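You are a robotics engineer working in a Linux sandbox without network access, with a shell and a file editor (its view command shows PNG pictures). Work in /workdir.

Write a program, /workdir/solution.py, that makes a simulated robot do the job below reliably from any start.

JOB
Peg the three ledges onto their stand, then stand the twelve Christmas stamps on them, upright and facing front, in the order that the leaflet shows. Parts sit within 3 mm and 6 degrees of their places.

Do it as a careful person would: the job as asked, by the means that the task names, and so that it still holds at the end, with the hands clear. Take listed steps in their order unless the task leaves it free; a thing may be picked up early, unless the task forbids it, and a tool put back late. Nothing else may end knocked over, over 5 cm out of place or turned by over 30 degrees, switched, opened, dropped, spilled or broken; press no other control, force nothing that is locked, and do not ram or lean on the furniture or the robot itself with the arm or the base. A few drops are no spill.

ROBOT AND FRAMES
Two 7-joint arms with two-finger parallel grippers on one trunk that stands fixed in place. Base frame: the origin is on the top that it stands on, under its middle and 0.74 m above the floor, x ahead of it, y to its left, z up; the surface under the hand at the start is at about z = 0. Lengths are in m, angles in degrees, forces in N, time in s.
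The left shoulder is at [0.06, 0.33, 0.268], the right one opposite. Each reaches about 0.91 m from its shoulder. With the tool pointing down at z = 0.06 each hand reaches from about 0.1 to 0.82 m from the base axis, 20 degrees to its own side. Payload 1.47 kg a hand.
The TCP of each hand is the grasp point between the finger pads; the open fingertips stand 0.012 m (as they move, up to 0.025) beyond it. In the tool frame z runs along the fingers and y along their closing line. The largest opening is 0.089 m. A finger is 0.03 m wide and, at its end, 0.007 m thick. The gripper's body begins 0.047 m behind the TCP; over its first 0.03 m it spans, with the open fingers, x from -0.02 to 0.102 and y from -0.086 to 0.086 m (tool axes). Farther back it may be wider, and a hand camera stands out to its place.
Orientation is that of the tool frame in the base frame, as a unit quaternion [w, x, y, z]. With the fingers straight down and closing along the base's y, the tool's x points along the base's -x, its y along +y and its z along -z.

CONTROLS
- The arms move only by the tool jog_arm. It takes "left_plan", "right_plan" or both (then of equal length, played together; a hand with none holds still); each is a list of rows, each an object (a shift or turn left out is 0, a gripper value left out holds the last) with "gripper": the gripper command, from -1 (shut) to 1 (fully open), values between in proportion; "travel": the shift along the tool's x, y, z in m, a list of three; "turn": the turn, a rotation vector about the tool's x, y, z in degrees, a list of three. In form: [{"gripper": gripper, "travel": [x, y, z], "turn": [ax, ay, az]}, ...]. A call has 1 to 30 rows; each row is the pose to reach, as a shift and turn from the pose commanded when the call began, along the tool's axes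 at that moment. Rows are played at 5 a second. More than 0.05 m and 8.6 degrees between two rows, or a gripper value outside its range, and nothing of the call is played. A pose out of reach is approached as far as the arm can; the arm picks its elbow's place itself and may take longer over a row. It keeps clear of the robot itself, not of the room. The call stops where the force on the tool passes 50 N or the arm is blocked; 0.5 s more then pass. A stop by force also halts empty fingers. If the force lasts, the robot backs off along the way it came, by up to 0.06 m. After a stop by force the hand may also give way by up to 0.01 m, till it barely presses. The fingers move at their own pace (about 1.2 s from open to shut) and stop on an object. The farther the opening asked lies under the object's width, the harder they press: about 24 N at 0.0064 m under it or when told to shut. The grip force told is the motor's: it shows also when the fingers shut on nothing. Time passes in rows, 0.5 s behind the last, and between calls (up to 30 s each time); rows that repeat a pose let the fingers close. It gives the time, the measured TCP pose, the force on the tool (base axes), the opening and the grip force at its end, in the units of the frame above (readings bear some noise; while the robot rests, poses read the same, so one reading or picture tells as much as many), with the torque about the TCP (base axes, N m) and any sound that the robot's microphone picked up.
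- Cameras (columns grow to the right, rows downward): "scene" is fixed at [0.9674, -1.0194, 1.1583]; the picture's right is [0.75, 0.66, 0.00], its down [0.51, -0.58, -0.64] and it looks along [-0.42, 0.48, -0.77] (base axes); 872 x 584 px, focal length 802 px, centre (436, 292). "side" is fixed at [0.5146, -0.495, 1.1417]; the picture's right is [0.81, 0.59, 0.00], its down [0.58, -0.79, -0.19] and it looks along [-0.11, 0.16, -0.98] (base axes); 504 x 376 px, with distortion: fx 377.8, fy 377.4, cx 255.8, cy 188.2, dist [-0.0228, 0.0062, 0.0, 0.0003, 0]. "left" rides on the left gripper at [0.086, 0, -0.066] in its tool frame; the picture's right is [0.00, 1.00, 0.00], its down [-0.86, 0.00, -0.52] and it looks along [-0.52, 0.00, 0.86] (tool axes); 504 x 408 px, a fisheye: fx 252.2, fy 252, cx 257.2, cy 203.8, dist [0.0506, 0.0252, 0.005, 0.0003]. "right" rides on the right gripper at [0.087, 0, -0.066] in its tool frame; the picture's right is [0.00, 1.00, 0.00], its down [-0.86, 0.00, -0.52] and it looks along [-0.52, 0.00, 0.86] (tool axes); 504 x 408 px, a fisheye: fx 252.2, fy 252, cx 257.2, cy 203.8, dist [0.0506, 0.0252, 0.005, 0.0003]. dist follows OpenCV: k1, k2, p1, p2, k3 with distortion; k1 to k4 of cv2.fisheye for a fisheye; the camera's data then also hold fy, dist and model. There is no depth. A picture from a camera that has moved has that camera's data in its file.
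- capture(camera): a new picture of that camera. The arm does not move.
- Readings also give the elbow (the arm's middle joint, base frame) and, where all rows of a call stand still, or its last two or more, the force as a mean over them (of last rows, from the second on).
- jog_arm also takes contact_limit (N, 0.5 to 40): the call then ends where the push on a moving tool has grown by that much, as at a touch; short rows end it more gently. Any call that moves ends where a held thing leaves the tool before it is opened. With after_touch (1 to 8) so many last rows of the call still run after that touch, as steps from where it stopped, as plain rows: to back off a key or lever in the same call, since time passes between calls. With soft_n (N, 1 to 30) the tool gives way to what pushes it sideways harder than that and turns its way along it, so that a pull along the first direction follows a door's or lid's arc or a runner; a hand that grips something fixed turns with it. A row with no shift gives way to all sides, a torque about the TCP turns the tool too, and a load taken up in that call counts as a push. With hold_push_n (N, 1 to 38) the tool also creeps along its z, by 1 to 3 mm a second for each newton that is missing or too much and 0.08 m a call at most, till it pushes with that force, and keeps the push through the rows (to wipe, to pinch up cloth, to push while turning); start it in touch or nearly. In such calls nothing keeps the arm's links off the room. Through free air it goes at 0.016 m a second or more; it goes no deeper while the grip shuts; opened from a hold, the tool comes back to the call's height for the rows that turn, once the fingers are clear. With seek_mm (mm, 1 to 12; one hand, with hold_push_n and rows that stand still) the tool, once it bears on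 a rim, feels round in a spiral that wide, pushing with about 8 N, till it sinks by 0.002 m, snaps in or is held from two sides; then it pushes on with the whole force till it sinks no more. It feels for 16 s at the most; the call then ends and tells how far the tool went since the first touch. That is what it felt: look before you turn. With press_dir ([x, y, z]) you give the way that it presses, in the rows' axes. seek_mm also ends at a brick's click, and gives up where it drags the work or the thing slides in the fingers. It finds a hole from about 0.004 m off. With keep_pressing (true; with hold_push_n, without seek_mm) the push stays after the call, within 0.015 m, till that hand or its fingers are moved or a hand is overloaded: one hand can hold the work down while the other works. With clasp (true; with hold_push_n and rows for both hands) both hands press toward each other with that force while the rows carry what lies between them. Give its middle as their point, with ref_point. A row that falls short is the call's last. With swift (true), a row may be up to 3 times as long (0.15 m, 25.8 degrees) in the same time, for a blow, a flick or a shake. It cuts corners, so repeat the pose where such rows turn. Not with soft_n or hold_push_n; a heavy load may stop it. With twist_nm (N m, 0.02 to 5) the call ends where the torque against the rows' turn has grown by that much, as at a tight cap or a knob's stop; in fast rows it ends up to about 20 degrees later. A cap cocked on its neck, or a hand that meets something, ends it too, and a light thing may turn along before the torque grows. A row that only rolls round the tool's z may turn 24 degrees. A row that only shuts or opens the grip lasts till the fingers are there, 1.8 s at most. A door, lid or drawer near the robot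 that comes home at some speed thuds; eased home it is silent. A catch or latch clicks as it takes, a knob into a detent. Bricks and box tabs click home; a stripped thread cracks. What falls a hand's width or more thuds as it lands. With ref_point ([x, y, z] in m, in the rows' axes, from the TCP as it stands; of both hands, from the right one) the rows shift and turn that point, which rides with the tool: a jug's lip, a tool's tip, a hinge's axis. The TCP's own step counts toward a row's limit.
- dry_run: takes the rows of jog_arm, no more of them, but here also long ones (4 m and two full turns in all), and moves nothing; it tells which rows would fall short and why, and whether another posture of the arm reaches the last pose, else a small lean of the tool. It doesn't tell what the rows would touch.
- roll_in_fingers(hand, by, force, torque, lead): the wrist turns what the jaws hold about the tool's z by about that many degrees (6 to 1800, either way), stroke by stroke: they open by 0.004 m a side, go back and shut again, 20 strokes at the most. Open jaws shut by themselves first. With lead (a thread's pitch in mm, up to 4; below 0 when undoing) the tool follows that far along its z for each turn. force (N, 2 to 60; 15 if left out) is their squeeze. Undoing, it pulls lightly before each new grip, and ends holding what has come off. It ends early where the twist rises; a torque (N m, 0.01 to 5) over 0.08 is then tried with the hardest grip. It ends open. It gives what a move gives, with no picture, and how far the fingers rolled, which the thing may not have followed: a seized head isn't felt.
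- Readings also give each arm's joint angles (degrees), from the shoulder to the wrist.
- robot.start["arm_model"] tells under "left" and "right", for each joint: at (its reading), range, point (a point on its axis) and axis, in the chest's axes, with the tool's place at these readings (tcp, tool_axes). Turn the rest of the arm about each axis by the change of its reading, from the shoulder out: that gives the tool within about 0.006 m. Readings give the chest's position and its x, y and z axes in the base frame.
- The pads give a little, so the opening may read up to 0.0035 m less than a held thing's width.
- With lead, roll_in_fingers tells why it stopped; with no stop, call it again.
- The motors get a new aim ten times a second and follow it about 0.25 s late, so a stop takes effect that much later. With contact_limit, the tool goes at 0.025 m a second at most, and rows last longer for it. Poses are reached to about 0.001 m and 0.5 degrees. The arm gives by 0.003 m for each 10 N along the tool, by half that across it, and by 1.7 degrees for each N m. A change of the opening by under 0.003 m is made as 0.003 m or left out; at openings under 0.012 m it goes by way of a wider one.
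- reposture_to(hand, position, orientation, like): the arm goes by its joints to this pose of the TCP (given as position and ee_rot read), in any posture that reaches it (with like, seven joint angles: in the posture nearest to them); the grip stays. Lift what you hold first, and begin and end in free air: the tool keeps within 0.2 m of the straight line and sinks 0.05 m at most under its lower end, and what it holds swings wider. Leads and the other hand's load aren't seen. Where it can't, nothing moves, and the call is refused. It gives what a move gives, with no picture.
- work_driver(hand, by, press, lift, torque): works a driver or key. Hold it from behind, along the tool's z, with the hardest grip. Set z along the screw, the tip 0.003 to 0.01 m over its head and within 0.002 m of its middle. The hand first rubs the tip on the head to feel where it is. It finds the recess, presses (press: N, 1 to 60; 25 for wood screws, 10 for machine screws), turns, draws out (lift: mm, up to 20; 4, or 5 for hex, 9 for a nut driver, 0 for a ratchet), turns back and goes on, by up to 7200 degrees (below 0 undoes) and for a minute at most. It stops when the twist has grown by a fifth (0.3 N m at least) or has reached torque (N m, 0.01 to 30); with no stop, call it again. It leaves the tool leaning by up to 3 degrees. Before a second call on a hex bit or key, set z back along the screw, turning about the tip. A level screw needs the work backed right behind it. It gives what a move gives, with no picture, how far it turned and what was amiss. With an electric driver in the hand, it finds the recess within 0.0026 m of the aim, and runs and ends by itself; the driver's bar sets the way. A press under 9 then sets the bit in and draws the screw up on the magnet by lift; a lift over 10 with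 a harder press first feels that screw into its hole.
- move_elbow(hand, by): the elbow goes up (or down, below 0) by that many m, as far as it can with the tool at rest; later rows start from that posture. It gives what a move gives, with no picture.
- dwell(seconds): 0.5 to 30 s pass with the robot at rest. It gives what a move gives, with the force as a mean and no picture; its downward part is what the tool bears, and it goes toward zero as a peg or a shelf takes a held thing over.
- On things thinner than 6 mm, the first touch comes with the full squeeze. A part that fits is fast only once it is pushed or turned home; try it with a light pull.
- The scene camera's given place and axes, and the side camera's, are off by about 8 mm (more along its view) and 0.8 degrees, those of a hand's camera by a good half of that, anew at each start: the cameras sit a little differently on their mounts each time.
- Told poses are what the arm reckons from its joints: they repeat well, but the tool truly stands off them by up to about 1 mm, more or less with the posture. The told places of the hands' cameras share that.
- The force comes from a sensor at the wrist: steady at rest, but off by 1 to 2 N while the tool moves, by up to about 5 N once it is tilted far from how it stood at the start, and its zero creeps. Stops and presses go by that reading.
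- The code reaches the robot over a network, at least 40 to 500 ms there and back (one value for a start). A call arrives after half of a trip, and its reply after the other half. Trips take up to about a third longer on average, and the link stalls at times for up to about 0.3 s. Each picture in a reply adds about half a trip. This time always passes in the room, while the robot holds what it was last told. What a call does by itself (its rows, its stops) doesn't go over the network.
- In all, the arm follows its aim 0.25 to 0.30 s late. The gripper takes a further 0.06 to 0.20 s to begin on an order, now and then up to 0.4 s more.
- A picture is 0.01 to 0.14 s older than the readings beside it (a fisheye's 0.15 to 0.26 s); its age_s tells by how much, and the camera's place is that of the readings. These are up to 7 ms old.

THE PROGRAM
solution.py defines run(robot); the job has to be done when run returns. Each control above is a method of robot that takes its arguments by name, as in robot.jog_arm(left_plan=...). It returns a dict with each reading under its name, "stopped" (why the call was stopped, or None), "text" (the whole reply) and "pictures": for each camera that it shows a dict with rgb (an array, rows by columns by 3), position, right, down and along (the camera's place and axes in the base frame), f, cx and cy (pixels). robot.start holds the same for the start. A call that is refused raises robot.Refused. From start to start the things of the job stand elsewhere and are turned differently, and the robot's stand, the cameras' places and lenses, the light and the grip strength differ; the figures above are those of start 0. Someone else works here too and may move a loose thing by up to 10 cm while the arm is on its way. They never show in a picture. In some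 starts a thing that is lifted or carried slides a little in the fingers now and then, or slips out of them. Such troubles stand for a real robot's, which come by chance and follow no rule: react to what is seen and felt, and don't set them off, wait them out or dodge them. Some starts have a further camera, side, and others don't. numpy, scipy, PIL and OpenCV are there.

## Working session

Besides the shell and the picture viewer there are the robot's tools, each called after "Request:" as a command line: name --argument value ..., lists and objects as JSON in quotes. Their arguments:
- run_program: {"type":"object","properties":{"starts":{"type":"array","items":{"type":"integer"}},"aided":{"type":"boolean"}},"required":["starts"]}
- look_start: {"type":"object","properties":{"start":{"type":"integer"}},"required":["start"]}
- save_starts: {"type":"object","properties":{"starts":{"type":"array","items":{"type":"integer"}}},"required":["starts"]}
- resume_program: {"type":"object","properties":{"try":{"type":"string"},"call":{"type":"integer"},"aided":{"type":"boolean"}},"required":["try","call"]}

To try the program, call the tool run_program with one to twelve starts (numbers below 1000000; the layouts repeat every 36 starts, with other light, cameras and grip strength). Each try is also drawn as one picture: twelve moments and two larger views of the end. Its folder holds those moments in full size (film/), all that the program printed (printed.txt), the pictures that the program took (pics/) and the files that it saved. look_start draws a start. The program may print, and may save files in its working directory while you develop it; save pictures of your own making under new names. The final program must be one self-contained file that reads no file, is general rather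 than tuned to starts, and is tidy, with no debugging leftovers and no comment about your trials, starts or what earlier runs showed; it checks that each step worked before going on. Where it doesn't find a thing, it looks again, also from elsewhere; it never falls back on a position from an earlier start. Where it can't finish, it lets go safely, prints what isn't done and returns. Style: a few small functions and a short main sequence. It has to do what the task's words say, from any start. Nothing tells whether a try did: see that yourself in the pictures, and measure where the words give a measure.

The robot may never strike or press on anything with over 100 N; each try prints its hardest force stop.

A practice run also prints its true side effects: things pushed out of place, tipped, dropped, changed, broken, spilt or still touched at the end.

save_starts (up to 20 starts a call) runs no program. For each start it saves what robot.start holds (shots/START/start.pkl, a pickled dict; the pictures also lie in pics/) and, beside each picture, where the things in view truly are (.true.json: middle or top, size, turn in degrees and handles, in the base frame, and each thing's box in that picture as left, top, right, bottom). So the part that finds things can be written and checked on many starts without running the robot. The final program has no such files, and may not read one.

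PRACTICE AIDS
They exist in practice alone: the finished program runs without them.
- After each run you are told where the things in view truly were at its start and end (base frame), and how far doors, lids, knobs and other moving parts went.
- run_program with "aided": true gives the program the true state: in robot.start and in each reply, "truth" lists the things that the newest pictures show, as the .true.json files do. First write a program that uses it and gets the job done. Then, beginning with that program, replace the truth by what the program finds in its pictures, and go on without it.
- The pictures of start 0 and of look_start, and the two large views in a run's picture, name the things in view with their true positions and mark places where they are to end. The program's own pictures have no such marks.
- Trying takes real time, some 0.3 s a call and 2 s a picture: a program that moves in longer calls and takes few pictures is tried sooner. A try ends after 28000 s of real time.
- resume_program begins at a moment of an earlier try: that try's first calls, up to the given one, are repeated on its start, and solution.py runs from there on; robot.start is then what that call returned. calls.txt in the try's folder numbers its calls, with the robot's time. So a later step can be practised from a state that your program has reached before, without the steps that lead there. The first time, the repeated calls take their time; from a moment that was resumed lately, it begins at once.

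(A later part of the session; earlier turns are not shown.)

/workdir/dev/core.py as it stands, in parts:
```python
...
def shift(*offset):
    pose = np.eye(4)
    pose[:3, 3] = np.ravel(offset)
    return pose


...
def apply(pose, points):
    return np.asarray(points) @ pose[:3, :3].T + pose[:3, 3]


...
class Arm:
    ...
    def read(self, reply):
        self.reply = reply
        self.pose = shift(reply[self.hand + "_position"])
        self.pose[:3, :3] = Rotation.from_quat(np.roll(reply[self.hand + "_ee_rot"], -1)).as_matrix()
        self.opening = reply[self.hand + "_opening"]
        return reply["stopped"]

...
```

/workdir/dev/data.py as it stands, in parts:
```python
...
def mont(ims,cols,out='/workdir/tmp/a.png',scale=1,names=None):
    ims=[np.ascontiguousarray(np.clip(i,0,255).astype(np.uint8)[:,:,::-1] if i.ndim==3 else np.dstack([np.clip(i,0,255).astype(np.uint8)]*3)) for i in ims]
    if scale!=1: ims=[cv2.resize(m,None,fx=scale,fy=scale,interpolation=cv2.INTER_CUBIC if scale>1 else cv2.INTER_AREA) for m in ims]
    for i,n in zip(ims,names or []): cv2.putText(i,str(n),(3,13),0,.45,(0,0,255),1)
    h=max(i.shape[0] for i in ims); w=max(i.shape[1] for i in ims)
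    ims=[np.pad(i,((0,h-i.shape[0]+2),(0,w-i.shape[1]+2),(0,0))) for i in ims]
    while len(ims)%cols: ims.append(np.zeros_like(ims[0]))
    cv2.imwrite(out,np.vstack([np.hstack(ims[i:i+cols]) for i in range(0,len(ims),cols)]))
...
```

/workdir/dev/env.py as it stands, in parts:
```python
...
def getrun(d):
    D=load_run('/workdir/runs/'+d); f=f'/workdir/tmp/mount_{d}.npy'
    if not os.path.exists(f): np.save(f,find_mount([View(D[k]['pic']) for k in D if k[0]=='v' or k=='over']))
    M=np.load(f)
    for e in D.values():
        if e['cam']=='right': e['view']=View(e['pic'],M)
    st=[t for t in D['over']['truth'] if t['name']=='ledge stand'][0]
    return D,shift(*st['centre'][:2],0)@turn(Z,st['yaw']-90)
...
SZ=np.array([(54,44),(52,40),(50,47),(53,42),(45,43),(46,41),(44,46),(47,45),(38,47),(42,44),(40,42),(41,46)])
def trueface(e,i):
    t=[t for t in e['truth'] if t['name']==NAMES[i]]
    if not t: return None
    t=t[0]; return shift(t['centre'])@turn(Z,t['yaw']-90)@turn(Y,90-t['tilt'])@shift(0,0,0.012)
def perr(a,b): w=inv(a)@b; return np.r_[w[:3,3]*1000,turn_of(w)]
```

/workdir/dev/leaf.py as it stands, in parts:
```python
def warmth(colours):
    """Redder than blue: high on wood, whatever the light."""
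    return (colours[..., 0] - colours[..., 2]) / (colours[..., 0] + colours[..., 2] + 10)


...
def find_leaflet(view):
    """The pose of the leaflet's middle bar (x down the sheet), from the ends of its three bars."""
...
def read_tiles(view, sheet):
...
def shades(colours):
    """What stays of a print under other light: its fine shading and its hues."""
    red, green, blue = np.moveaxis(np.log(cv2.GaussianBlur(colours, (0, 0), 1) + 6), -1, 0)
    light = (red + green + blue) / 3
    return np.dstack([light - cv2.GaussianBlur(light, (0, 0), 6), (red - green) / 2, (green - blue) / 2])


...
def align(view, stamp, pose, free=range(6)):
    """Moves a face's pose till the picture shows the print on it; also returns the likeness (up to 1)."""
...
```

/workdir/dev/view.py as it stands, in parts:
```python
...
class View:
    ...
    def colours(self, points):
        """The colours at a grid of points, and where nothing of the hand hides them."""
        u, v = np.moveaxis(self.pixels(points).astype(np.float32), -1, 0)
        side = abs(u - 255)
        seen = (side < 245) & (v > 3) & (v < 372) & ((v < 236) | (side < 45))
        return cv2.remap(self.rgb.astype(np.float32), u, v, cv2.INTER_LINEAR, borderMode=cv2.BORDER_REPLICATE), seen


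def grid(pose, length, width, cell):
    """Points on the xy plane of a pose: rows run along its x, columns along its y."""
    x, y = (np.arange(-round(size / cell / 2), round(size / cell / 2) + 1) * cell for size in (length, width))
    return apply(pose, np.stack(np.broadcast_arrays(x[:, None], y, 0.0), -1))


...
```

```bash
cd /workdir && cat dev/view.py dev/leaf.py dev/env.py dev/data.py
```

```text
# ---------------------------------------------------------------- pictures

class View:
    """A picture of the fisheye on the hand; `mount` corrects the told camera pose."""

    def __init__(self, picture, mount=np.eye(4)):
        self.rgb = picture["rgb"]
        self.focus = np.array([picture["f"], picture["fy"]])
        self.centre = np.array([picture["cx"], picture["cy"]])
        self.lens = np.r_[picture["dist"][::-1], 1]
        self.told = shift(picture["position"])
        self.told[:3, :3] = Rotation.from_matrix(np.transpose([picture[k] for k in ("right", "down", "along")])).as_matrix()
        self.pose = self.told @ mount

    def pixels(self, points):
        local = apply(inv(self.pose), points)
        off = np.hypot(local[..., :1], local[..., 1:2]) + 1e-9
        angle = np.arctan2(off, local[..., 2:])
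        return local[..., :2] / off * angle * np.polyval(self.lens, angle ** 2) * self.focus + self.centre

    def rays(self, pixels):
        flat = (pixels - self.centre) / self.focus
        angle = off = np.linalg.norm(flat, axis=-1, keepdims=True) + 1e-9
        for _ in range(15):
            angle = off / np.polyval(self.lens, angle ** 2)
        return np.concatenate([flat / off * np.sin(angle), np.cos(angle)], -1)

    def colours(self, points):
        """The colours at a grid of points, and where nothing of the hand hides them."""
        u, v = np.moveaxis(self.pixels(points).astype(np.float32), -1, 0)
        side = abs(u - 255)
        seen = (side < 245) & (v > 3) & (v < 372) & ((v < 236) | (side < 45))
        return cv2.remap(self.rgb.astype(np.float32), u, v, cv2.INTER_LINEAR, borderMode=cv2.BORDER_REPLICATE), seen


def grid(pose, length, width, cell):
    """Points on the xy plane of a pose: rows run along its x, columns along its y."""
    x, y = (np.arange(-round(size / cell / 2), round(size / cell / 2) + 1) * cell for size in (length, width))
    return apply(pose, np.stack(np.broadcast_arrays(x[:, None], y, 0.0), -1))


def find_mount(views):
    """The correction of the camera's pose with which the rays to like features meet."""
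    floor = grid(shift(0.4, -0.3, 0.03), 0.6, 1.1, 0.001)
    sift, features = cv2.SIFT_create(contrastThreshold=0.02), []
    for view in views:
        colours, seen = view.colours(floor)
        keys, looks = sift.detectAndCompute(colours.mean(2).astype(np.uint8), seen.astype(np.uint8))
        points = floor[0, 0] + np.array([[key.pt[1], key.pt[0], 0] for key in keys]) * 0.001
        features.append((view.told, points, view.rays(view.pixels(points)), looks))
    pairs = []
    for (told_a, at_a, rays_a, looks_a), (told_b, at_b, rays_b, looks_b) in itertools.combinations(features, 2):
        for best, second in cv2.BFMatcher().knnMatch(looks_a, looks_b, k=2):
            a, b = best.queryIdx, best.trainIdx
            if best.distance < 0.7 * second.distance and np.linalg.norm(at_a[a] - at_b[b]) < 0.03:
                pairs.append(((told_a, told_b), (rays_a[a], rays_b[b])))
    if len(pairs) < 60:
        raise Trouble("the pictures share too few features")
    told, rays = map(np.array, zip(*pairs))

    def gaps(change):
        poses = told @ nudge(change)
        ways = (poses[..., :3, :3] @ rays[..., None])[..., 0]
        across = np.cross(ways[:, 0], ways[:, 1])
        return 1000 * ((poses[:, 0, :3, 3] - poses[:, 1, :3, 3]) * across).sum(1) / np.linalg.norm(across, axis=1)

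    change = np.zeros(6)
    for scale in (2, 0.5, 0.3):
        change = least_squares(gaps, change, loss="cauchy", f_scale=scale).x
    print('mount',len(pairs),np.round(change,2),np.median(abs(gaps(change))))
    return nudge(change)


def nudge(change):
    """The pose for three shifts in mm and three turns in degrees."""
    return shift(np.asarray(change[:3]) / 1000) @ turn(change[3:])


def warmth(colours):
    """Redder than blue: high on wood, whatever the light."""
    return (colours[..., 0] - colours[..., 2]) / (colours[..., 0] + colours[..., 2] + 10)


def patches(mask):
    """The outlines of the patches of a mask, as (row, column) points."""
    outlines = cv2.findContours(mask.astype(np.uint8), cv2.RETR_EXTERNAL, cv2.CHAIN_APPROX_NONE)[0]
    return [outline[:, 0, ::-1] for outline in outlines]


def opened(mask, size):
    return cv2.morphologyEx(mask.astype(np.uint8), cv2.MORPH_OPEN, np.ones((size, size)))


BAR_LENGTH, BAR_PITCH, DRAWN_SCALE = 0.302, 0.085, 1.3


def find_leaflet(view):
    """The pose of the leaflet's middle bar (x down the sheet), from the ends of its three bars."""
    guess = view.pose @ turn(X, 15) @ shift(0, 0, 0.27) @ turn(Z, -90) @ turn(X, 180)
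    points = grid(guess, 0.45, 0.8, 0.001)
    colours, seen = view.colours(points)
    grey = colours.max(2)
    ends = []
    for outline in patches(opened(seen & (grey < 0.55 * cv2.morphologyEx(grey, cv2.MORPH_CLOSE, np.ones((25, 25)))), 4)):
        middle, sides, _ = cv2.minAreaRect(outline)
        if max(sides) > 150 and min(sides) < 22:
            left, right = outline[:, 1].min(), outline[:, 1].max()
            line = np.polyfit(outline[:, 1], outline[:, 0], 1)
            ends.append([(np.polyval(line, column), column, 0) for column in (left - 0.5, right + 0.5)])
    if len(ends) != 3:
        return None
    ends = np.reshape(sorted(ends), (6, 3)) * 0.001 + apply(inv(guess), points[0, 0])
    drawn = [(x * BAR_PITCH, y * BAR_LENGTH / 2, 0) for x in (-1, 0, 1) for y in (-1, 1)]
    fit = least_squares(lambda change: (view.pixels(apply(guess @ nudge(change), drawn)) - view.pixels(apply(guess, ends))).ravel(), np.zeros(6))
    print('leaflet',np.round(fit.x,1),np.round(fit.fun,1))
    return guess @ nudge(fit.x) if abs(fit.fun).max() < 3 else None


CELL = 0.0007


class Stamp:
    """Its pose is that of its face: x down the picture, y to the picture's right, z out of it."""

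    def __init__(self, view, tile, size):
        self.size = size / DRAWN_SCALE
        self.face = grid(np.eye(4), *(self.size - 0.004), CELL)
        self.look = shades(view.colours(apply(tile, self.face * DRAWN_SCALE))[0])
        self.pose = None


def read_tiles(view, sheet):
    stamps = []
    for row in range(3):
        points = grid(shift((row - 1) * BAR_PITCH - 0.043, 0, 0), 0.076, BAR_LENGTH, 0.0005)
        colours, seen = view.colours(apply(sheet, points))
        tan = warmth(colours)
        for outline in sorted(patches(opened(tan > np.percentile(tan, 20) + 0.06, 3)), key=lambda o: o[0, 1]):
            m = cv2.moments(outline)
            if m["m00"] > 5000:
                middle = points[0, 0] + np.array([m["m10"], m["m01"], 0]) / m["m00"] * 0.0005
                stamps.append(Stamp(view, sheet @ shift(middle), np.sqrt(12 * np.array([m["mu20"], m["mu02"]]) / m["m00"]) * 0.0005))
    return stamps


def shades(colours):
    """What stays of a print under other light: its fine shading and its hues."""
    red, green, blue = np.moveaxis(np.log(cv2.GaussianBlur(colours, (0, 0), 1) + 6), -1, 0)
    light = (red + green + blue) / 3
    return np.dstack([light - cv2.GaussianBlur(light, (0, 0), 6), (red - green) / 2, (green - blue) / 2])


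def unit(values):
    values = (values - values.mean((0, 1))).ravel()
    return values / (np.linalg.norm(values) + 1e-9)


def align(view, stamp, pose, free=range(6)):
    """Moves a face's pose till the picture shows the print on it; also returns the likeness (up to 1)."""
    def seen(pose):
        return unit(shades(view.colours(apply(pose, stamp.face))[0]))

    steps, look = np.eye(6)[list(free)] * 0.5, unit(stamp.look)
    for _ in range(25):
        slopes = np.transpose([seen(pose @ nudge(step)) - seen(pose @ nudge(-step)) for step in steps]) / 2
        change = np.linalg.lstsq(slopes, look - seen(pose), rcond=None)[0] @ steps
        pose = pose @ nudge(np.clip(change, -3, 3))
        if abs(change).max() < 0.03:
            break
    return pose, seen(pose) @ look
import sys,itertools,time,pickle,os
sys.path[:0]=['/workdir/dev']
for _f in ('core','view'): exec(open(f'/workdir/dev/{_f}.py').read())
from data import load_run,mont
np.set_printoptions(precision=4,suppress=True,linewidth=200)
def getrun(d):
    D=load_run('/workdir/runs/'+d); f=f'/workdir/tmp/mount_{d}.npy'
    if not os.path.exists(f): np.save(f,find_mount([View(D[k]['pic']) for k in D if k[0]=='v' or k=='over']))
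    M=np.load(f)
    for e in D.values():
        if e['cam']=='right': e['view']=View(e['pic'],M)
    st=[t for t in D['over']['truth'] if t['name']=='ledge stand'][0]
    return D,shift(*st['centre'][:2],0)@turn(Z,st['yaw']-90)
NAMES=[n+' stamp' for n in ['snowman','candy cane','cottage','lantern','cocoa','wool hat','pudding','skate','sled','robin','drum','bow']]
SZ=np.array([(54,44),(52,40),(50,47),(53,42),(45,43),(46,41),(44,46),(47,45),(38,47),(42,44),(40,42),(41,46)])
def trueface(e,i):
    t=[t for t in e['truth'] if t['name']==NAMES[i]]
    if not t: return None
    t=t[0]; return shift(t['centre'])@turn(Z,t['yaw']-90)@turn(Y,90-t['tilt'])@shift(0,0,0.012)
def perr(a,b): w=inv(a)@b; return np.r_[w[:3,3]*1000,turn_of(w)]
import json,glob,cv2,numpy as np
def load_run(d):
    """tag -> log entry with the picture dict under 'pic'"""
    log=json.load(open(d+'/log.json')); files=[f for f in sorted(glob.glob(d+'/pics/*.json')) if '/000_' not in f and 'true' not in f]
    assert len(files)==len(log),(len(files),len(log)); out={}
    for e,f in zip(log,files):
        pic=json.load(open(f)); pic['rgb']=cv2.imread(f[:-4]+'png')[:,:,::-1].copy(); e['pic']=pic; e['file']=f[:-4]+'png'
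        for k in ('pose','aim'): e[k]=np.array(e[k])
        t=e['tag']
        while t in out: t+='+'
        out[t]=e
    return out
def mont(ims,cols,out='/workdir/tmp/a.png',scale=1,names=None):
    ims=[np.ascontiguousarray(np.clip(i,0,255).astype(np.uint8)[:,:,::-1] if i.ndim==3 else np.dstack([np.clip(i,0,255).astype(np.uint8)]*3)) for i in ims]
    if scale!=1: ims=[cv2.resize(m,None,fx=scale,fy=scale,interpolation=cv2.INTER_CUBIC if scale>1 else cv2.INTER_AREA) for m in ims]
    for i,n in zip(ims,names or []): cv2.putText(i,str(n),(3,13),0,.45,(0,0,255),1)
    h=max(i.shape[0] for i in ims); w=max(i.shape[1] for i in ims)
    ims=[np.pad(i,((0,h-i.shape[0]+2),(0,w-i.shape[1]+2),(0,0))) for i in ims]
    while len(ims)%cols: ims.append(np.zeros_like(ims[0]))
    cv2.imwrite(out,np.vstack([np.hstack(ims[i:i+cols]) for i in range(0,len(ims),cols)]))
if __name__=='__main__':
    import sys
    D=load_run(sys.argv[1]); n=sys.argv[4:]
    if not n: print(list(D))
    else: mont([D[k]['pic']['rgb'] for k in n],int(sys.argv[2]),scale=float(sys.argv[3]),names=n)
```

```bash
cd /workdir && cat dev/e5.py; cat dev/sim0.py; cat tmp/t5.py
```

```text
ORDER=[['snowman','candy cane','cottage','lantern'],['cocoa','wool hat','pudding','skate'],['sled','robin','drum','bow']]
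STEPS=[(-0.053,0.117),(0.001,0.072),(0.055,0.027)]
import json
np.set_printoptions(precision=4,suppress=True,linewidth=200)
def ext(w): return 0.012+np.sqrt(0.055**2-(0.035465-(0.0889-w)/2)**2)-0.042
def run(robot):
    L=Arm(robot,'left'); A=Arm(robot,'right'); T={}; LOG=[]
    def upd(tr):
        for t in tr:
            if t['name']!='stamp ledge': T[t['name']]=t
        T['ledges']=[t for t in tr if t['name']=='stamp ledge']
    upd(robot.start['truth'])
    def say(tag,st):
        r=A.reply; print(tag,'t=%.1f'%r['t'],A.pose[:3,3],'err',np.round((A.pose-A.aim)[:3,3]*1000,1),np.round(turn_of(inv(A.aim)@A.pose),1),'q',np.round(r['right_joint angles']).astype(int),'F',r['right_wrist_force'],'T',r['right_wrist_torque'],'o',A.opening,r['right_grasp_force'],[l for l in r['text'].split('\n') if not l.startswith(('left','right','chest','t:')) and 'as much as was asked' not in l] or '', 'TOUCH' if st and 'asked' in st else '')
    def go(tag,*a,**k): st=A.go(*a,**k); say(tag,st); return st
    def swing(tag,p): st=A.swing(p); say(tag,st)
    def look(tag,cam='right',rest=True):
        if rest: A.go(A.aim,rest=2)
        r=robot.capture(camera=cam); upd(r['truth']); pic=r['pictures'][cam]
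        LOG.append(dict(tag=tag,truth=r['truth'],pose=A.pose.tolist(),aim=A.aim.tolist(),opening=A.opening,position=list(pic['position']),cam=cam)); json.dump(LOG,open('log.json','w'))
    def stand():
        st=T['ledge stand']; return shift(*st['centre'][:2],0)@turn(Z,st['yaw']-90)
    def desc(t): return t['name'],t['centre'],t['yaw'],t['tilt']
    L.go(shift(0.36,0.50,0.34)@turn(Z,45)@shift(-L.aim[:3,3])@L.aim)
    swing('over',tool(0.47,-0.28,0.26,0,12)); look('over')
    S=stand(); HUB=(0.20,0,0.2,0,0)
    for i,v in enumerate([(0.05,-0.08,0.18,-90,30),(0.16,-0.26,0.16,-60,15),(0.14,-0.28,0.16,0,15),(0.18,-0.26,0.16,50,10),(0.20,-0.30,0.16,0,-20),(-0.08,-0.35,0.28,10,-35),(-0.10,-0.33,0.27,20,-42),HUB,(0.06,0.09,0.18,90,25),(0.14,0.28,0.16,0,15),(0.22,0.28,0.16,-40,-15),HUB]):
        swing('v%d'%i,S@tool(*v)); look('v%d'%i)
    for row in (2,1,0):
        swing('lview',S@tool(0.2,0,0.2,0,20)); look('L%d_view'%row); S=stand()
        for attempt in range(3):
            ls=sorted([t for t in T['ledges'] if t['centre'][2]<0.02],key=lambda t:t['centre'][0])
            if not ls: break
            l=ls[0]; Lp=shift(*l['centre'][:2],0.007)@turn(Z,l['yaw']-90); G=tool(0,0.0056,0.0297,-90,40); n='L%d%d_'%(row,attempt)
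            swing('lgo',shift(0,0,0.10)@Lp@G); go('open',A.aim,0.054,rest=3); look(n+'a')
            l2=min(T['ledges'],key=lambda t:np.linalg.norm(np.subtract(t['centre'],l['centre'])))
            if l2['centre']!=l['centre']: print('MOVED',desc(l),desc(l2)); continue
            go('down',shift(0,0,0.025)@Lp@G,rest=3); look(n+'a2',rest=False)
            l2=min(T['ledges'],key=lambda t:np.linalg.norm(np.subtract(t['centre'],l['centre'])))
            if l2['centre']!=l['centre']: print('MOVED LATE',desc(l),desc(l2)); go('up',shift(0,0,0.1)@A.aim); look('x'); continue
            go('down',Lp@G,contact_limit=4); go('shut',A.aim,0,rest=3); look(n+'b',rest=False)
            x,z=STEPS[row]; tgt=S@shift(x,0,z)@G
            def held(tag):
                look(n+tag,rest=False); e=A.pose@inv(G); t=min(T['ledges'] or [l],key=lambda t:np.linalg.norm(np.subtract(t['centre'],e[:3,3]))); print('   held',tag,np.round((t['centre']-e[:3,3]-Z*0.0075)*1000,1),t['yaw'],t['tilt'],t['foot_top_z'])
            go('lift',shift(0,0,0.02)@A.aim,step=0.01,rest=3); held('c')
            p=A.aim.copy(); p[2,3]=tgt[2,3]+0.03; go('rise',p,step=0.025)
            go('beside',shift(0.032,0,0.03)@tgt,step=0.025,rest=3); held('d')
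            if A.opening<0.02: print('DROPPED'); look('drop','scene'); go('up',shift(0,0,0.05)@A.aim); swing('lview',S@tool(0.2,0,0.2,0,20)); look('drop2'); continue
            go('above',shift(0,0,0.022)@tgt,step=0.015,rest=3); held('e')
            go('insert',shift(0,0,-0.004)@tgt,step=0.002,contact_limit=4); print('left',(A.pose-tgt)[:3,3])
            go('open',A.aim,0.048,rest=3); go('up',shift(0,0,0.05)@A.aim,step=0.02,rest=3); look(n+'f',rest=False)
            go('out',shift(0.15-x,0,0.0)@A.aim); break
    for row in range(3):
        for col in range(4):
            name=ORDER[row][col]+' stamp'
            for attempt in range(3):
                s=T[name]; w,_,h=s['size']; n='S%d%d%d_'%(row,col,attempt)
                if s['tilt']!=90 or s['centre'][2]>0.03: print('LOST',desc(s)); break
                P=shift(s['centre'])@turn(Z,s['yaw']-90)@turn(Y,-90); G=tool(0.0005,0,0.0196-h/2,0,-45)@shift(0,0,-ext(w))
                if A.posture(P@G) is None or A.posture(shift(0,0,0.07)@P@G) is None: print('NO POSTURE',desc(s)); break
                swing('hub',S@tool(0.2,np.sign(P[1,3]-S[1,3])*0.15,0.16,0,0)); 
                swing('sgo',shift(0,0,0.07)@P@G); go('over',shift(0,0,0.04)@P@G,w+0.016,rest=4); look(n+'a',rest=False)
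                if T[name]['centre']!=s['centre']: print('MOVED',desc(s),desc(T[name])); go('up',shift(0,0,0.05)@A.aim); continue
                go('down',shift(0,0,0.008)@P@G); go('down',P@G,contact_limit=4); go('shut',A.aim,0,rest=3); look(n+'b',rest=False)
                def held(tag):
                    look(n+tag,rest=False); e=A.pose@inv(G); t=T[name]; print('   held',tag,np.round(e[:3,:3].T@(t['centre']-e[:3,3])*1000,1),t['yaw'],t['tilt'])
                go('lift',shift(0,0,0.05)@A.aim,step=0.02)
                go('tilt',tool(*A.aim[:3,3],0,10))
                x,z=STEPS[row]; tgt=S@shift(x,(col-1.5)*0.07,z+0.012+h/2)@G
                go('stage',S@tool(0.17,(col-1.5)*0.07,0.10,0,-25))
                go('stage2',shift(0.06,0,0.03)@tgt,step=0.025,rest=3); held('c')
                if A.opening<0.02: print('DROPPED',desc(T[name])); look('drop','scene'); go('back',S@tool(0.2,(col-1.5)*0.07,0.2,0,-10)); look('drop2'); print(desc(T[name])); continue
                go('above',shift(0,0,0.012)@tgt,step=0.02,rest=3); held('d')
                go('set',shift(0,0,-0.008)@tgt,step=0.002,contact_limit=2); print('left',(A.pose-tgt)[:3,3])
                go('open',A.aim,w+0.010,rest=3); go('back',A.aim@shift(0,0,-0.05),step=0.015,rest=3); look(n+'e',rest=False); print('   PLACED',desc(T[name]),apply(inv(S),T[name]['centre'])-[x,(col-1.5)*0.07,z+0.012+h/2])
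                go('stage',S@tool(0.17,(col-1.5)*0.07,max(0.14,A.aim[2,3]),0,-20)); S=stand(); break
    swing('end',S@tool(0.2,0,0.2,0,-30)); look('end')
"""offline helpers: clearance of the arm along paths"""
import sys,json,time; sys.path[:0]=['/workdir/tmp','/workdir/dev']
from core import *
from mont import load
from lib0 import Kin
np.set_printoptions(precision=3,suppress=True,linewidth=170)
class Rb: pass
def setup(s):
    r=Rb(); r.start=load(s); A=Arm(r,'right'); A.K=Kin(r.start,'right')
    T={}
    for c in ('scene','side','left','right'):
        try:
            for t in json.load(open(f'/workdir/shots/{s}/pics/000_{c}.true.json'))['things']: T[t['name']+str(t['centre'])]=t
        except FileNotFoundError: pass
    T=list(T.values()); st=[t for t in T if t['name']=='ledge stand'][0]
    return A,shift(*st['centre'][:2],0)@turn(Z,st['yaw']-90),T
def box(a,b,n=4): return np.stack(np.meshgrid(*[np.linspace(a[i],b[i],n) for i in range(3)]),-1).reshape(-1,3)
HAND=np.vstack([box([-.015,-.045,-.047],[.015,.045,.02]),box([-.02,-.086,-.077],[.02,.086,-.047]),box([0,-.03,-.1],[.102,.03,-.047]),box([-.065,-.045,-.25],[.045,.045,-.08])])
def dbox(P,a,b): 
    d=np.maximum(np.array(a)-P,P-np.array(b)); return (np.linalg.norm(np.maximum(d,0),axis=1)+np.minimum(d.max(1),0)).min()
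def clear(A,S,q,stamps):
    p,R,P,_=A.K.fk(q); H=apply(inv(S),HAND@R.T+p); W=apply(inv(S),np.linspace(P[3],P[5],8))
    B=[([-.08,-.164,0],[x+.026,.164,z+.015]) for x,z in((-.053,.117),(.001,.072),(.055,.027))]
    if stamps: B+=[([x-.012,-.13,0],[x+.012,.13,z+.066]) for x,z in((-.053,.117),(.001,.072),(.055,.027))]
    ds=min(min(dbox(H,*b),dbox(W,*b)-0.06) for b in B)
    Lf=shift(-0.186,-0.335,0.004)@turn(Z,25)@turn(Y,-30)
    dl=min(dbox(apply(inv(Lf),H),[-.01,-.21,0],[0,.21,.3]),dbox(apply(inv(Lf),W),[-.01,-.21,0],[0,.21,.3])-0.06)
    return np.array([ds,dl,H[:,2].min()-0.035,apply(inv(S),P[3])[0]+0.53-0.08])
def jpath(A,S,q0,q1,stamps=False): return np.min([clear(A,S,q,stamps) for q in np.linspace(q0,q1,15)],0)
def lpath(A,S,p0,p1,stamps=False):
    w=inv(p0)@p1; out=[]; q=A.posture(p0); qs=[]
    for s in np.linspace(0,1,15):
        p=p0@shift(w[:3,3]*s)@turn(turn_of(w)*s); q,e=A.K.ik(p[:3,3],p[:3,:3],q,q[2]); out.append(clear(A,S,q,stamps)); qs.append(q)
    qs=np.array(qs); return np.min(out,0),np.round([qs[:,1].min(),qs[:,3].max(),qs[:,5].min(),abs(qs[:,6]).max()])
exec(open('/workdir/dev/env.py').read()); exec(open('/workdir/dev/leaf.py').read())
np.set_printoptions(precision=1)
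for d in ('009_start15','009_start21','009_start34'):
    D,S=getrun(d); v=D['v6']['view']; st=read_tiles(v,find_leaflet(v))
    print(np.array([s.size*1000 for s in st]).T-SZ.T)
    for tag in 'abde':
        E=[]
        for i,s in enumerate(st):
            e=D.get('S%d%d0_%s'%(i//4,i%4,tag))
            if e is None: continue
            T=trueface(e,i); t=time.time(); p,sc=align(e['view'],s,T); E.append([*perr(T,p),sc*100])
        print(d,tag); print(np.array(E).T)
```

```bash
cd /workdir && python dev/data.py runs/009_start15 3 1 over v0 v1 v2 v4 v6 v8 v9 v10 && cp tmp/a.png tmp/b.png && python dev/data.py runs/009_start15 3 1 L2_view L20_a L20_a2 L20_b L20_d L20_e L20_f L00_d L00_e && cp tmp/a.png tmp/c.png && python dev/data.py runs/009_start15 3 1 S000_a S000_b S000_c S000_d S000_e S110_a S110_d S230_d end
```

```text
(no output)
```

View /workdir/tmp/b.png

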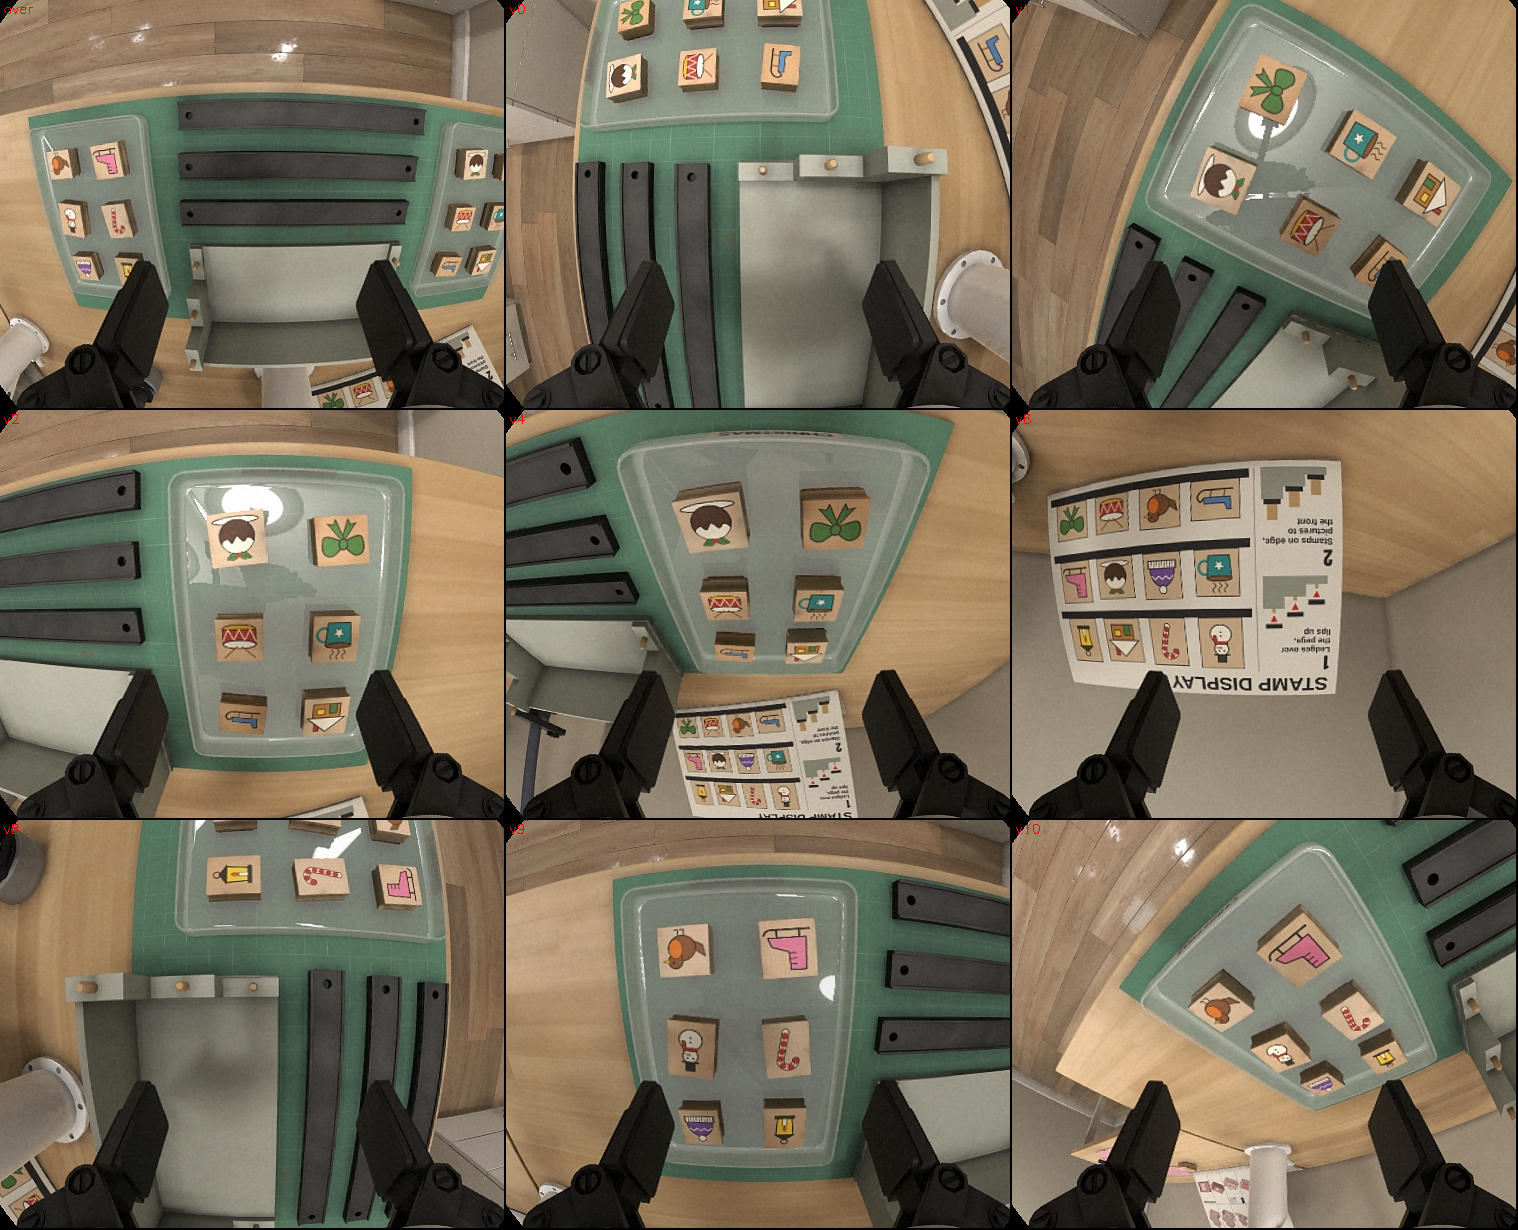

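View /workdir/tmp/c.png

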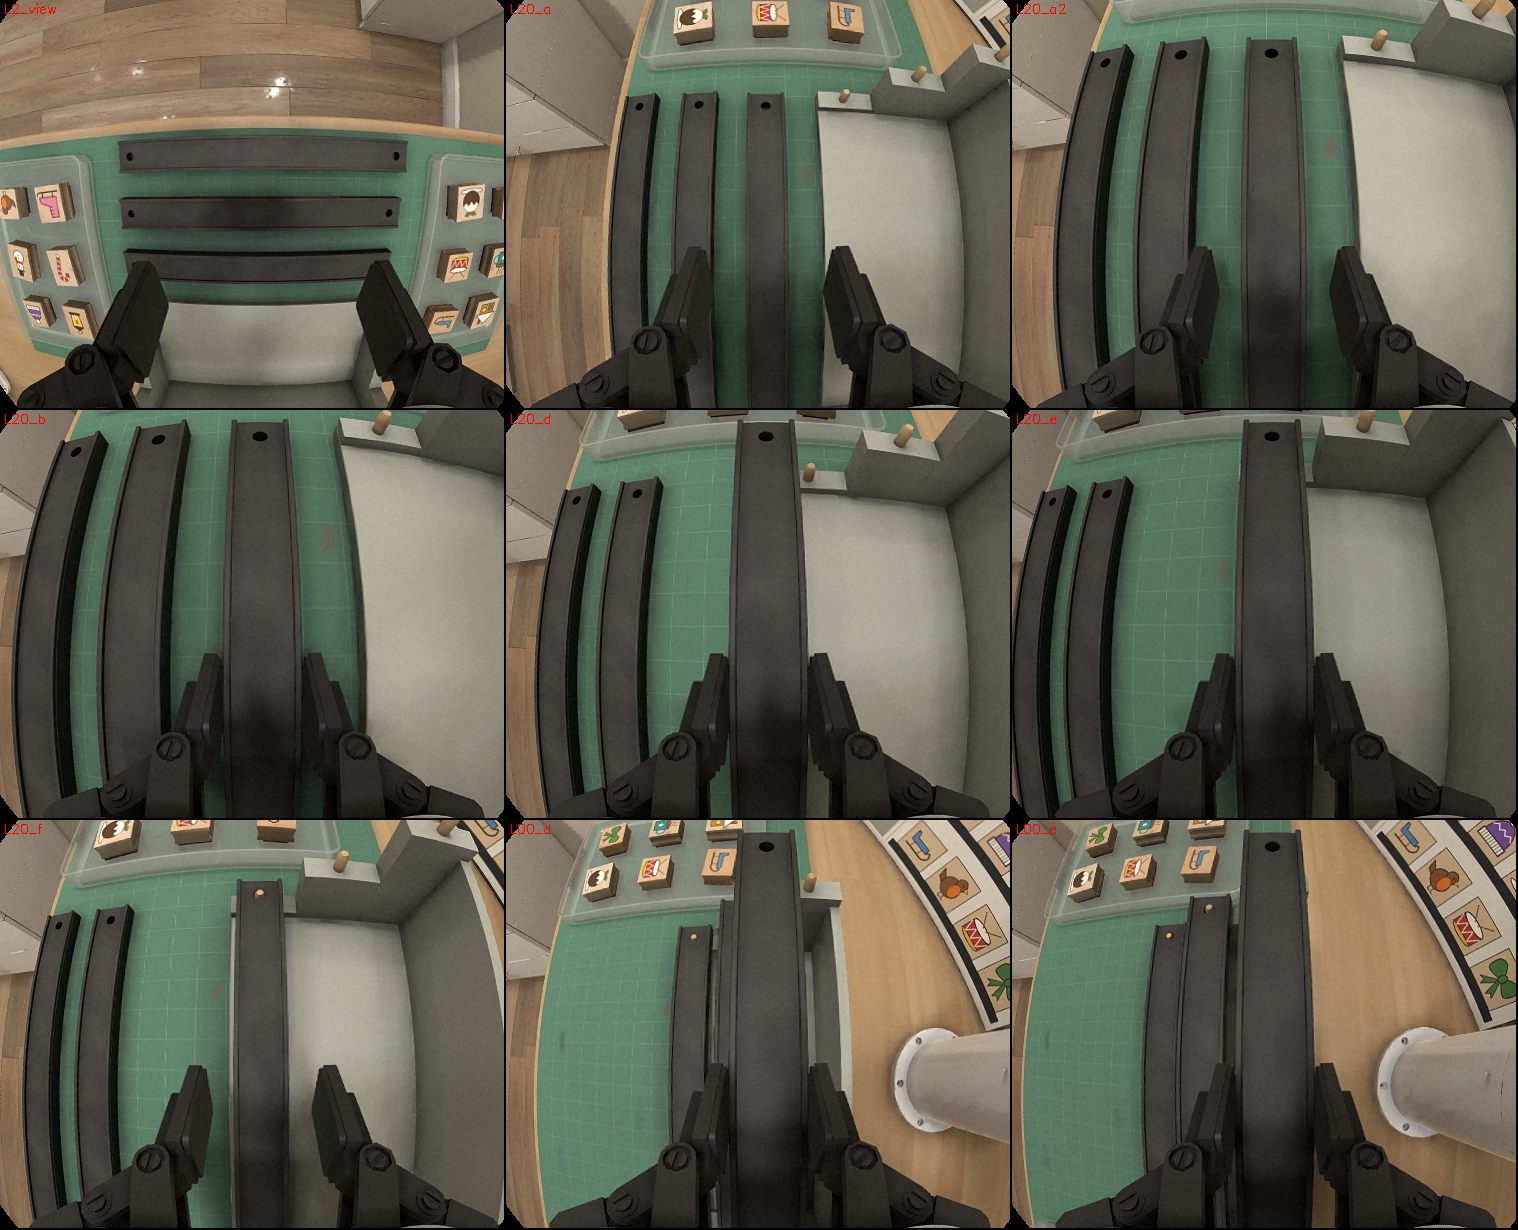

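View /workdir/tmp/a.png

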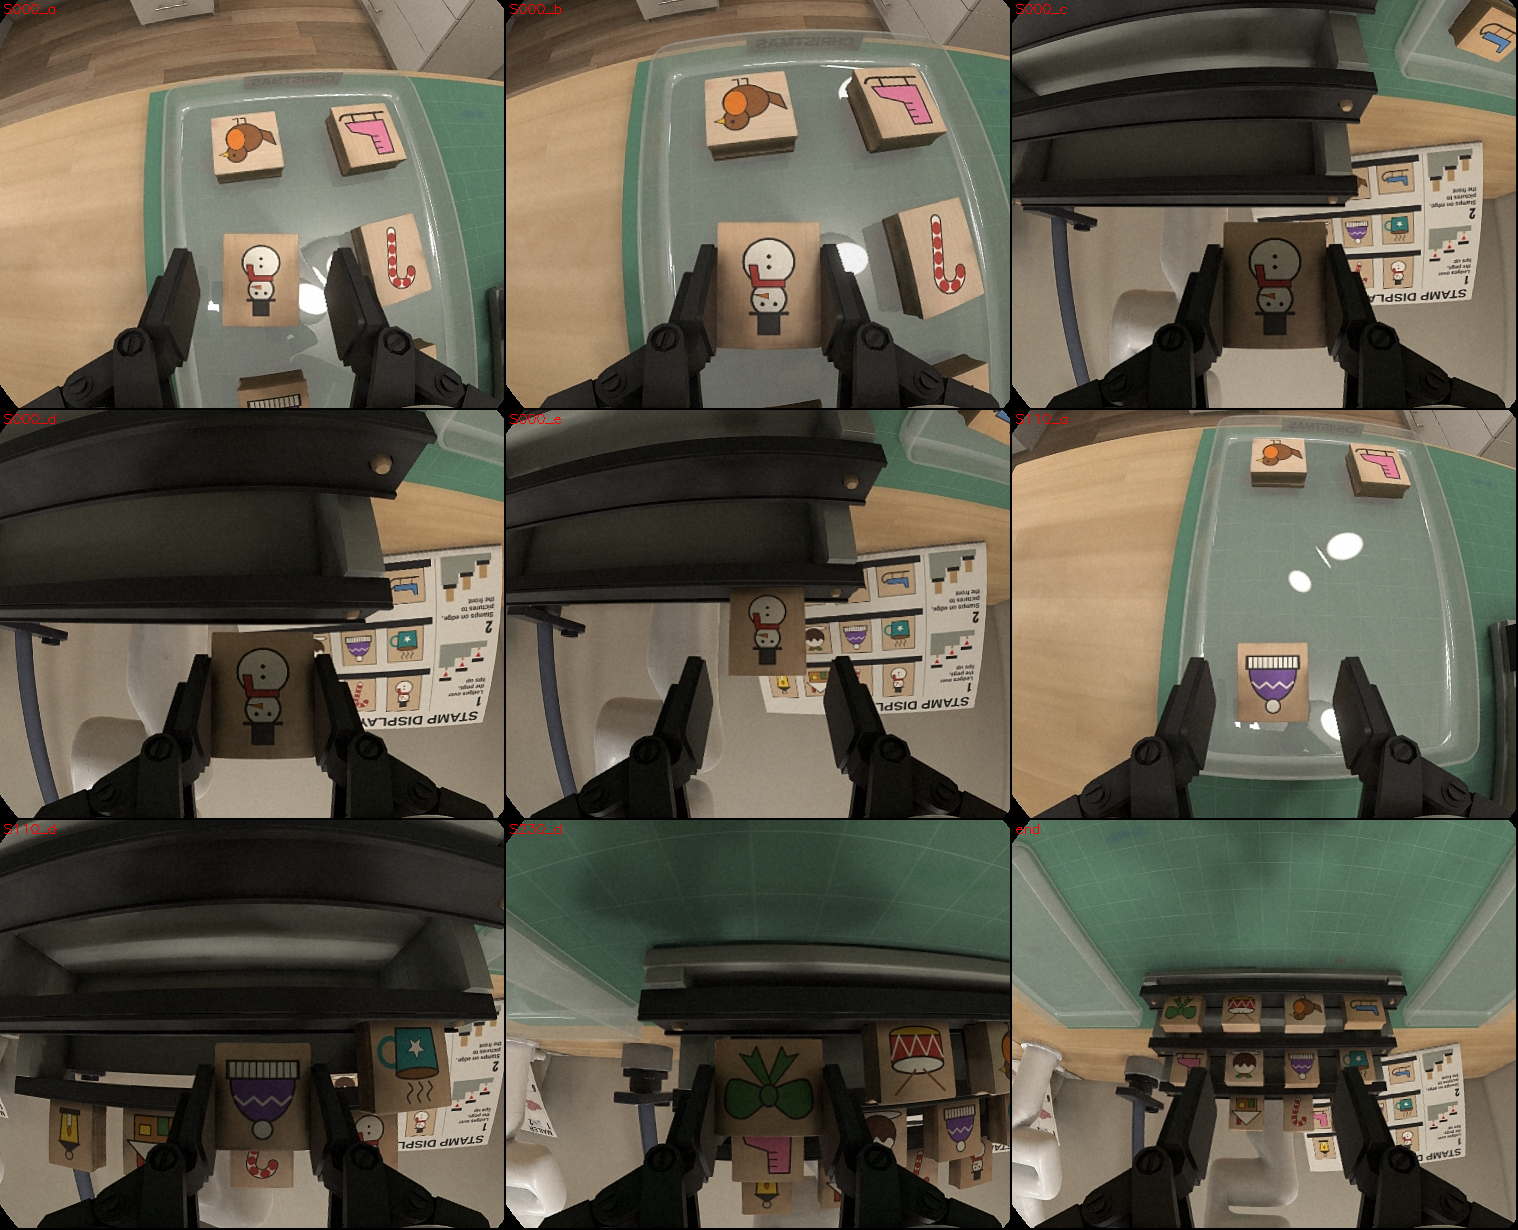

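```bash
cd /workdir && sed -i 's/m = cv2.moments(outline)/m = cv2.moments(cv2.convexHull(outline))/' dev/leaf.py && cat > tmp/t6.py <<'EOF'
exec(open('/workdir/dev/env.py').read()); exec(open('/workdir/dev/leaf.py').read())
np.set_printoptions(precision=1)
ims=[]
for d in ('009_start15','009_start21'):
    D,S=getrun(d); v=D['v6']['view']; sheet=find_leaflet(v); st=read_tiles(v,sheet)
    print(np.array([s.size*1000 for s in st]).T-SZ.T)
    if d=='009_start15':
      for tag in 'Lab':
        for i,s in enumerate(st):
            if tag=='L': ims.append(s.look*[250,400,400]+128); continue
            e=D.get('S%d%d0_%s'%(i//4,i%4,tag)); T=trueface(e,i)
            ims.append(shades(e['view'].colours(apply(T,s.face))[0])*[250,400,400]+128)
    for tag in 'ab':
        E=[]
        for i,s in enumerate(st):
            e=D.get('S%d%d0_%s'%(i//4,i%4,tag))
            if e is None: continue
            T=trueface(e,i); t=time.time(); p,sc=align(e['view'],s,T,(0,1,2,5)); E.append([*perr(T,p)[[0,1,2,5]],sc*100])
        print(d,tag); print(np.array(E).T)
mont([i[...,0] for i in ims],12,scale=2)
EOF
python tmp/t6.py
```

```text
leaflet [  4.4 175.  -37.2  -1.9   2.2   1.1] [ 0.1 -0.   0.1  0.1 -0.   0.1 -0.2 -0.1 -0.2 -0.   0.1 -0.1]
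[[-0.   0.5  0.6  0.6  0.7  1.   1.   1.2  1.2  1.3  1.3  1.2]
 [-0.1  3.8 -0.2  0.4 -0.1  0.3  0.3  0.4 -0.   0.1  0.7  0.4]]
009_start15 a
[[ 0.2  1.   1.4  0.   1.  -0.1  1.3  0.   1.  -0.1  1.1  1. ]
 [-0.1  1.6 -0.   0.1  0.4 -0.   0.1  0.4  0.5  0.2  0.1  0.4]
 [ 2.3  4.2  1.4  1.6  1.2  2.   1.4  2.1  0.7  1.7  0.8  2. ]
 [ 0.  -0.3  0.4 -0.3  0.1  0.   0.2  0.3  0.4 -0.2 -0.1  0.1]
 [96.  89.3 95.6 93.4 98.2 96.3 98.  95.  95.3 97.7 95.4 96. ]]
009_start15 b
[[-0.2  0.2  1.1 -0.5  1.2 -0.1  1.3  0.2  1.1  0.   1.3  1.3]
 [-0.5  0.9 -0.2 -0.3  0.3  0.2  0.6  0.6  0.4  0.1 -0.   0.4]
 [ 0.2 -4.3  0.5  0.5  0.7  0.8  0.8  0.8 -0.5  0.1 -0.6  0.4]
 [ 0.  -1.1  0.  -0.2  0.   0.4  0.6 -0.6  0.   0.4 -0.4  0.6]
 [89.2 74.  91.5 89.5 95.3 90.3 95.9 90.4 89.5 90.5 91.5 91.6]]
leaflet [ 21.  118.4 -14.5  -3.    1.9   1.9] [ 0.   0.   0.  -0.1 -0.  -0.1 -0.  -0.   0.   0.1 -0.   0.1]
[[ 0.2  0.2  0.2  0.5  0.2  0.9  0.8  0.9  1.   0.9  1.   0.8]
 [-0.6 -0.7 -0.  -0.1 -0.5 -0.4  0.2  0.1 -0.4 -0.1  0.4  0.1]]
009_start21 a
[[ 1.3  1.   1.1  1.   0.9  0.9  1.1  0.9  1.1  1.2  1.   1.2]
 [ 0.3  0.1 -0.2 -0.2 -0.1 -0.1 -0.4 -0.3 -0.2  0.3 -0.2  0.7]
 [ 1.8  0.2  0.2  0.   0.7  0.9  0.7  0.3  0.5  0.8 -0.6  1.2]
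 [-0.3 -0.4  0.5  0.2  0.1 -0.1 -0.   0.2  0.4 -0.2 -0.2 -0. ]
 [96.9 96.8 96.7 95.3 98.7 97.4 98.2 95.8 95.9 97.8 97.4 96.1]]
009_start21 b
[[ 0.8  0.9  1.1 -0.1  1.1 -0.1  1.2  0.1  0.4  0.4  0.8  1.1]
 [ 0.9  0.3 -0.2 -0.1 -0.1  0.1  0.4  0.3 -0.4  0.6 -0.1 -0. ]
 [-0.1 -1.6 -0.7 -1.   0.4 -1.2  0.2 -0.6 -1.4 -0.1 -1.2 -0.3]
 [-0.1 -0.1  0.2 -0.4  0.4 -0.2 -0.2  0.1  0.   0.4 -0.2 -0.4]
 [89.7 88.3 91.9 89.4 96.6 90.3 95.9 90.  91.3 91.1 94.2 91.9]]
```

View /workdir/tmp/a.png

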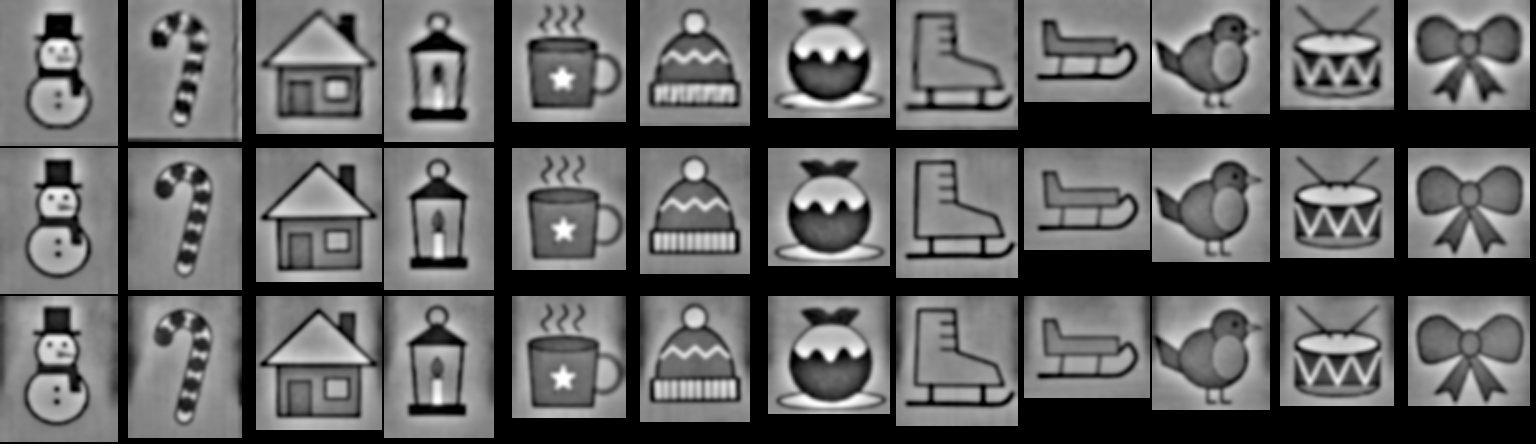

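```bash
cd /workdir && cat > tmp/t7.py <<'EOF'
exec(open('/workdir/dev/env.py').read()); exec(open('/workdir/dev/leaf.py').read())
ims=[]
for d in ('009_start15','009_start21'):
    D,S=getrun(d); v=D['v6']['view']; sheet=find_leaflet(v)
    c,seen=v.colours(grid(sheet@shift(-0.04,0,0),0.28,0.32,0.0005))
    ims+= [c, np.dstack([warmth(c)*700]*3)]
mont(ims,2,scale=1.2)
EOF
python tmp/t7.py
```

```text
leaflet [  4.4 175.  -37.2  -1.9   2.2   1.1] [ 0.1 -0.   0.1  0.1 -0.   0.1 -0.2 -0.1 -0.2 -0.   0.1 -0.1]
leaflet [ 21.  118.4 -14.5  -3.    1.9   1.9] [ 0.   0.   0.  -0.1 -0.  -0.1 -0.  -0.   0.   0.1 -0.   0.1]
```

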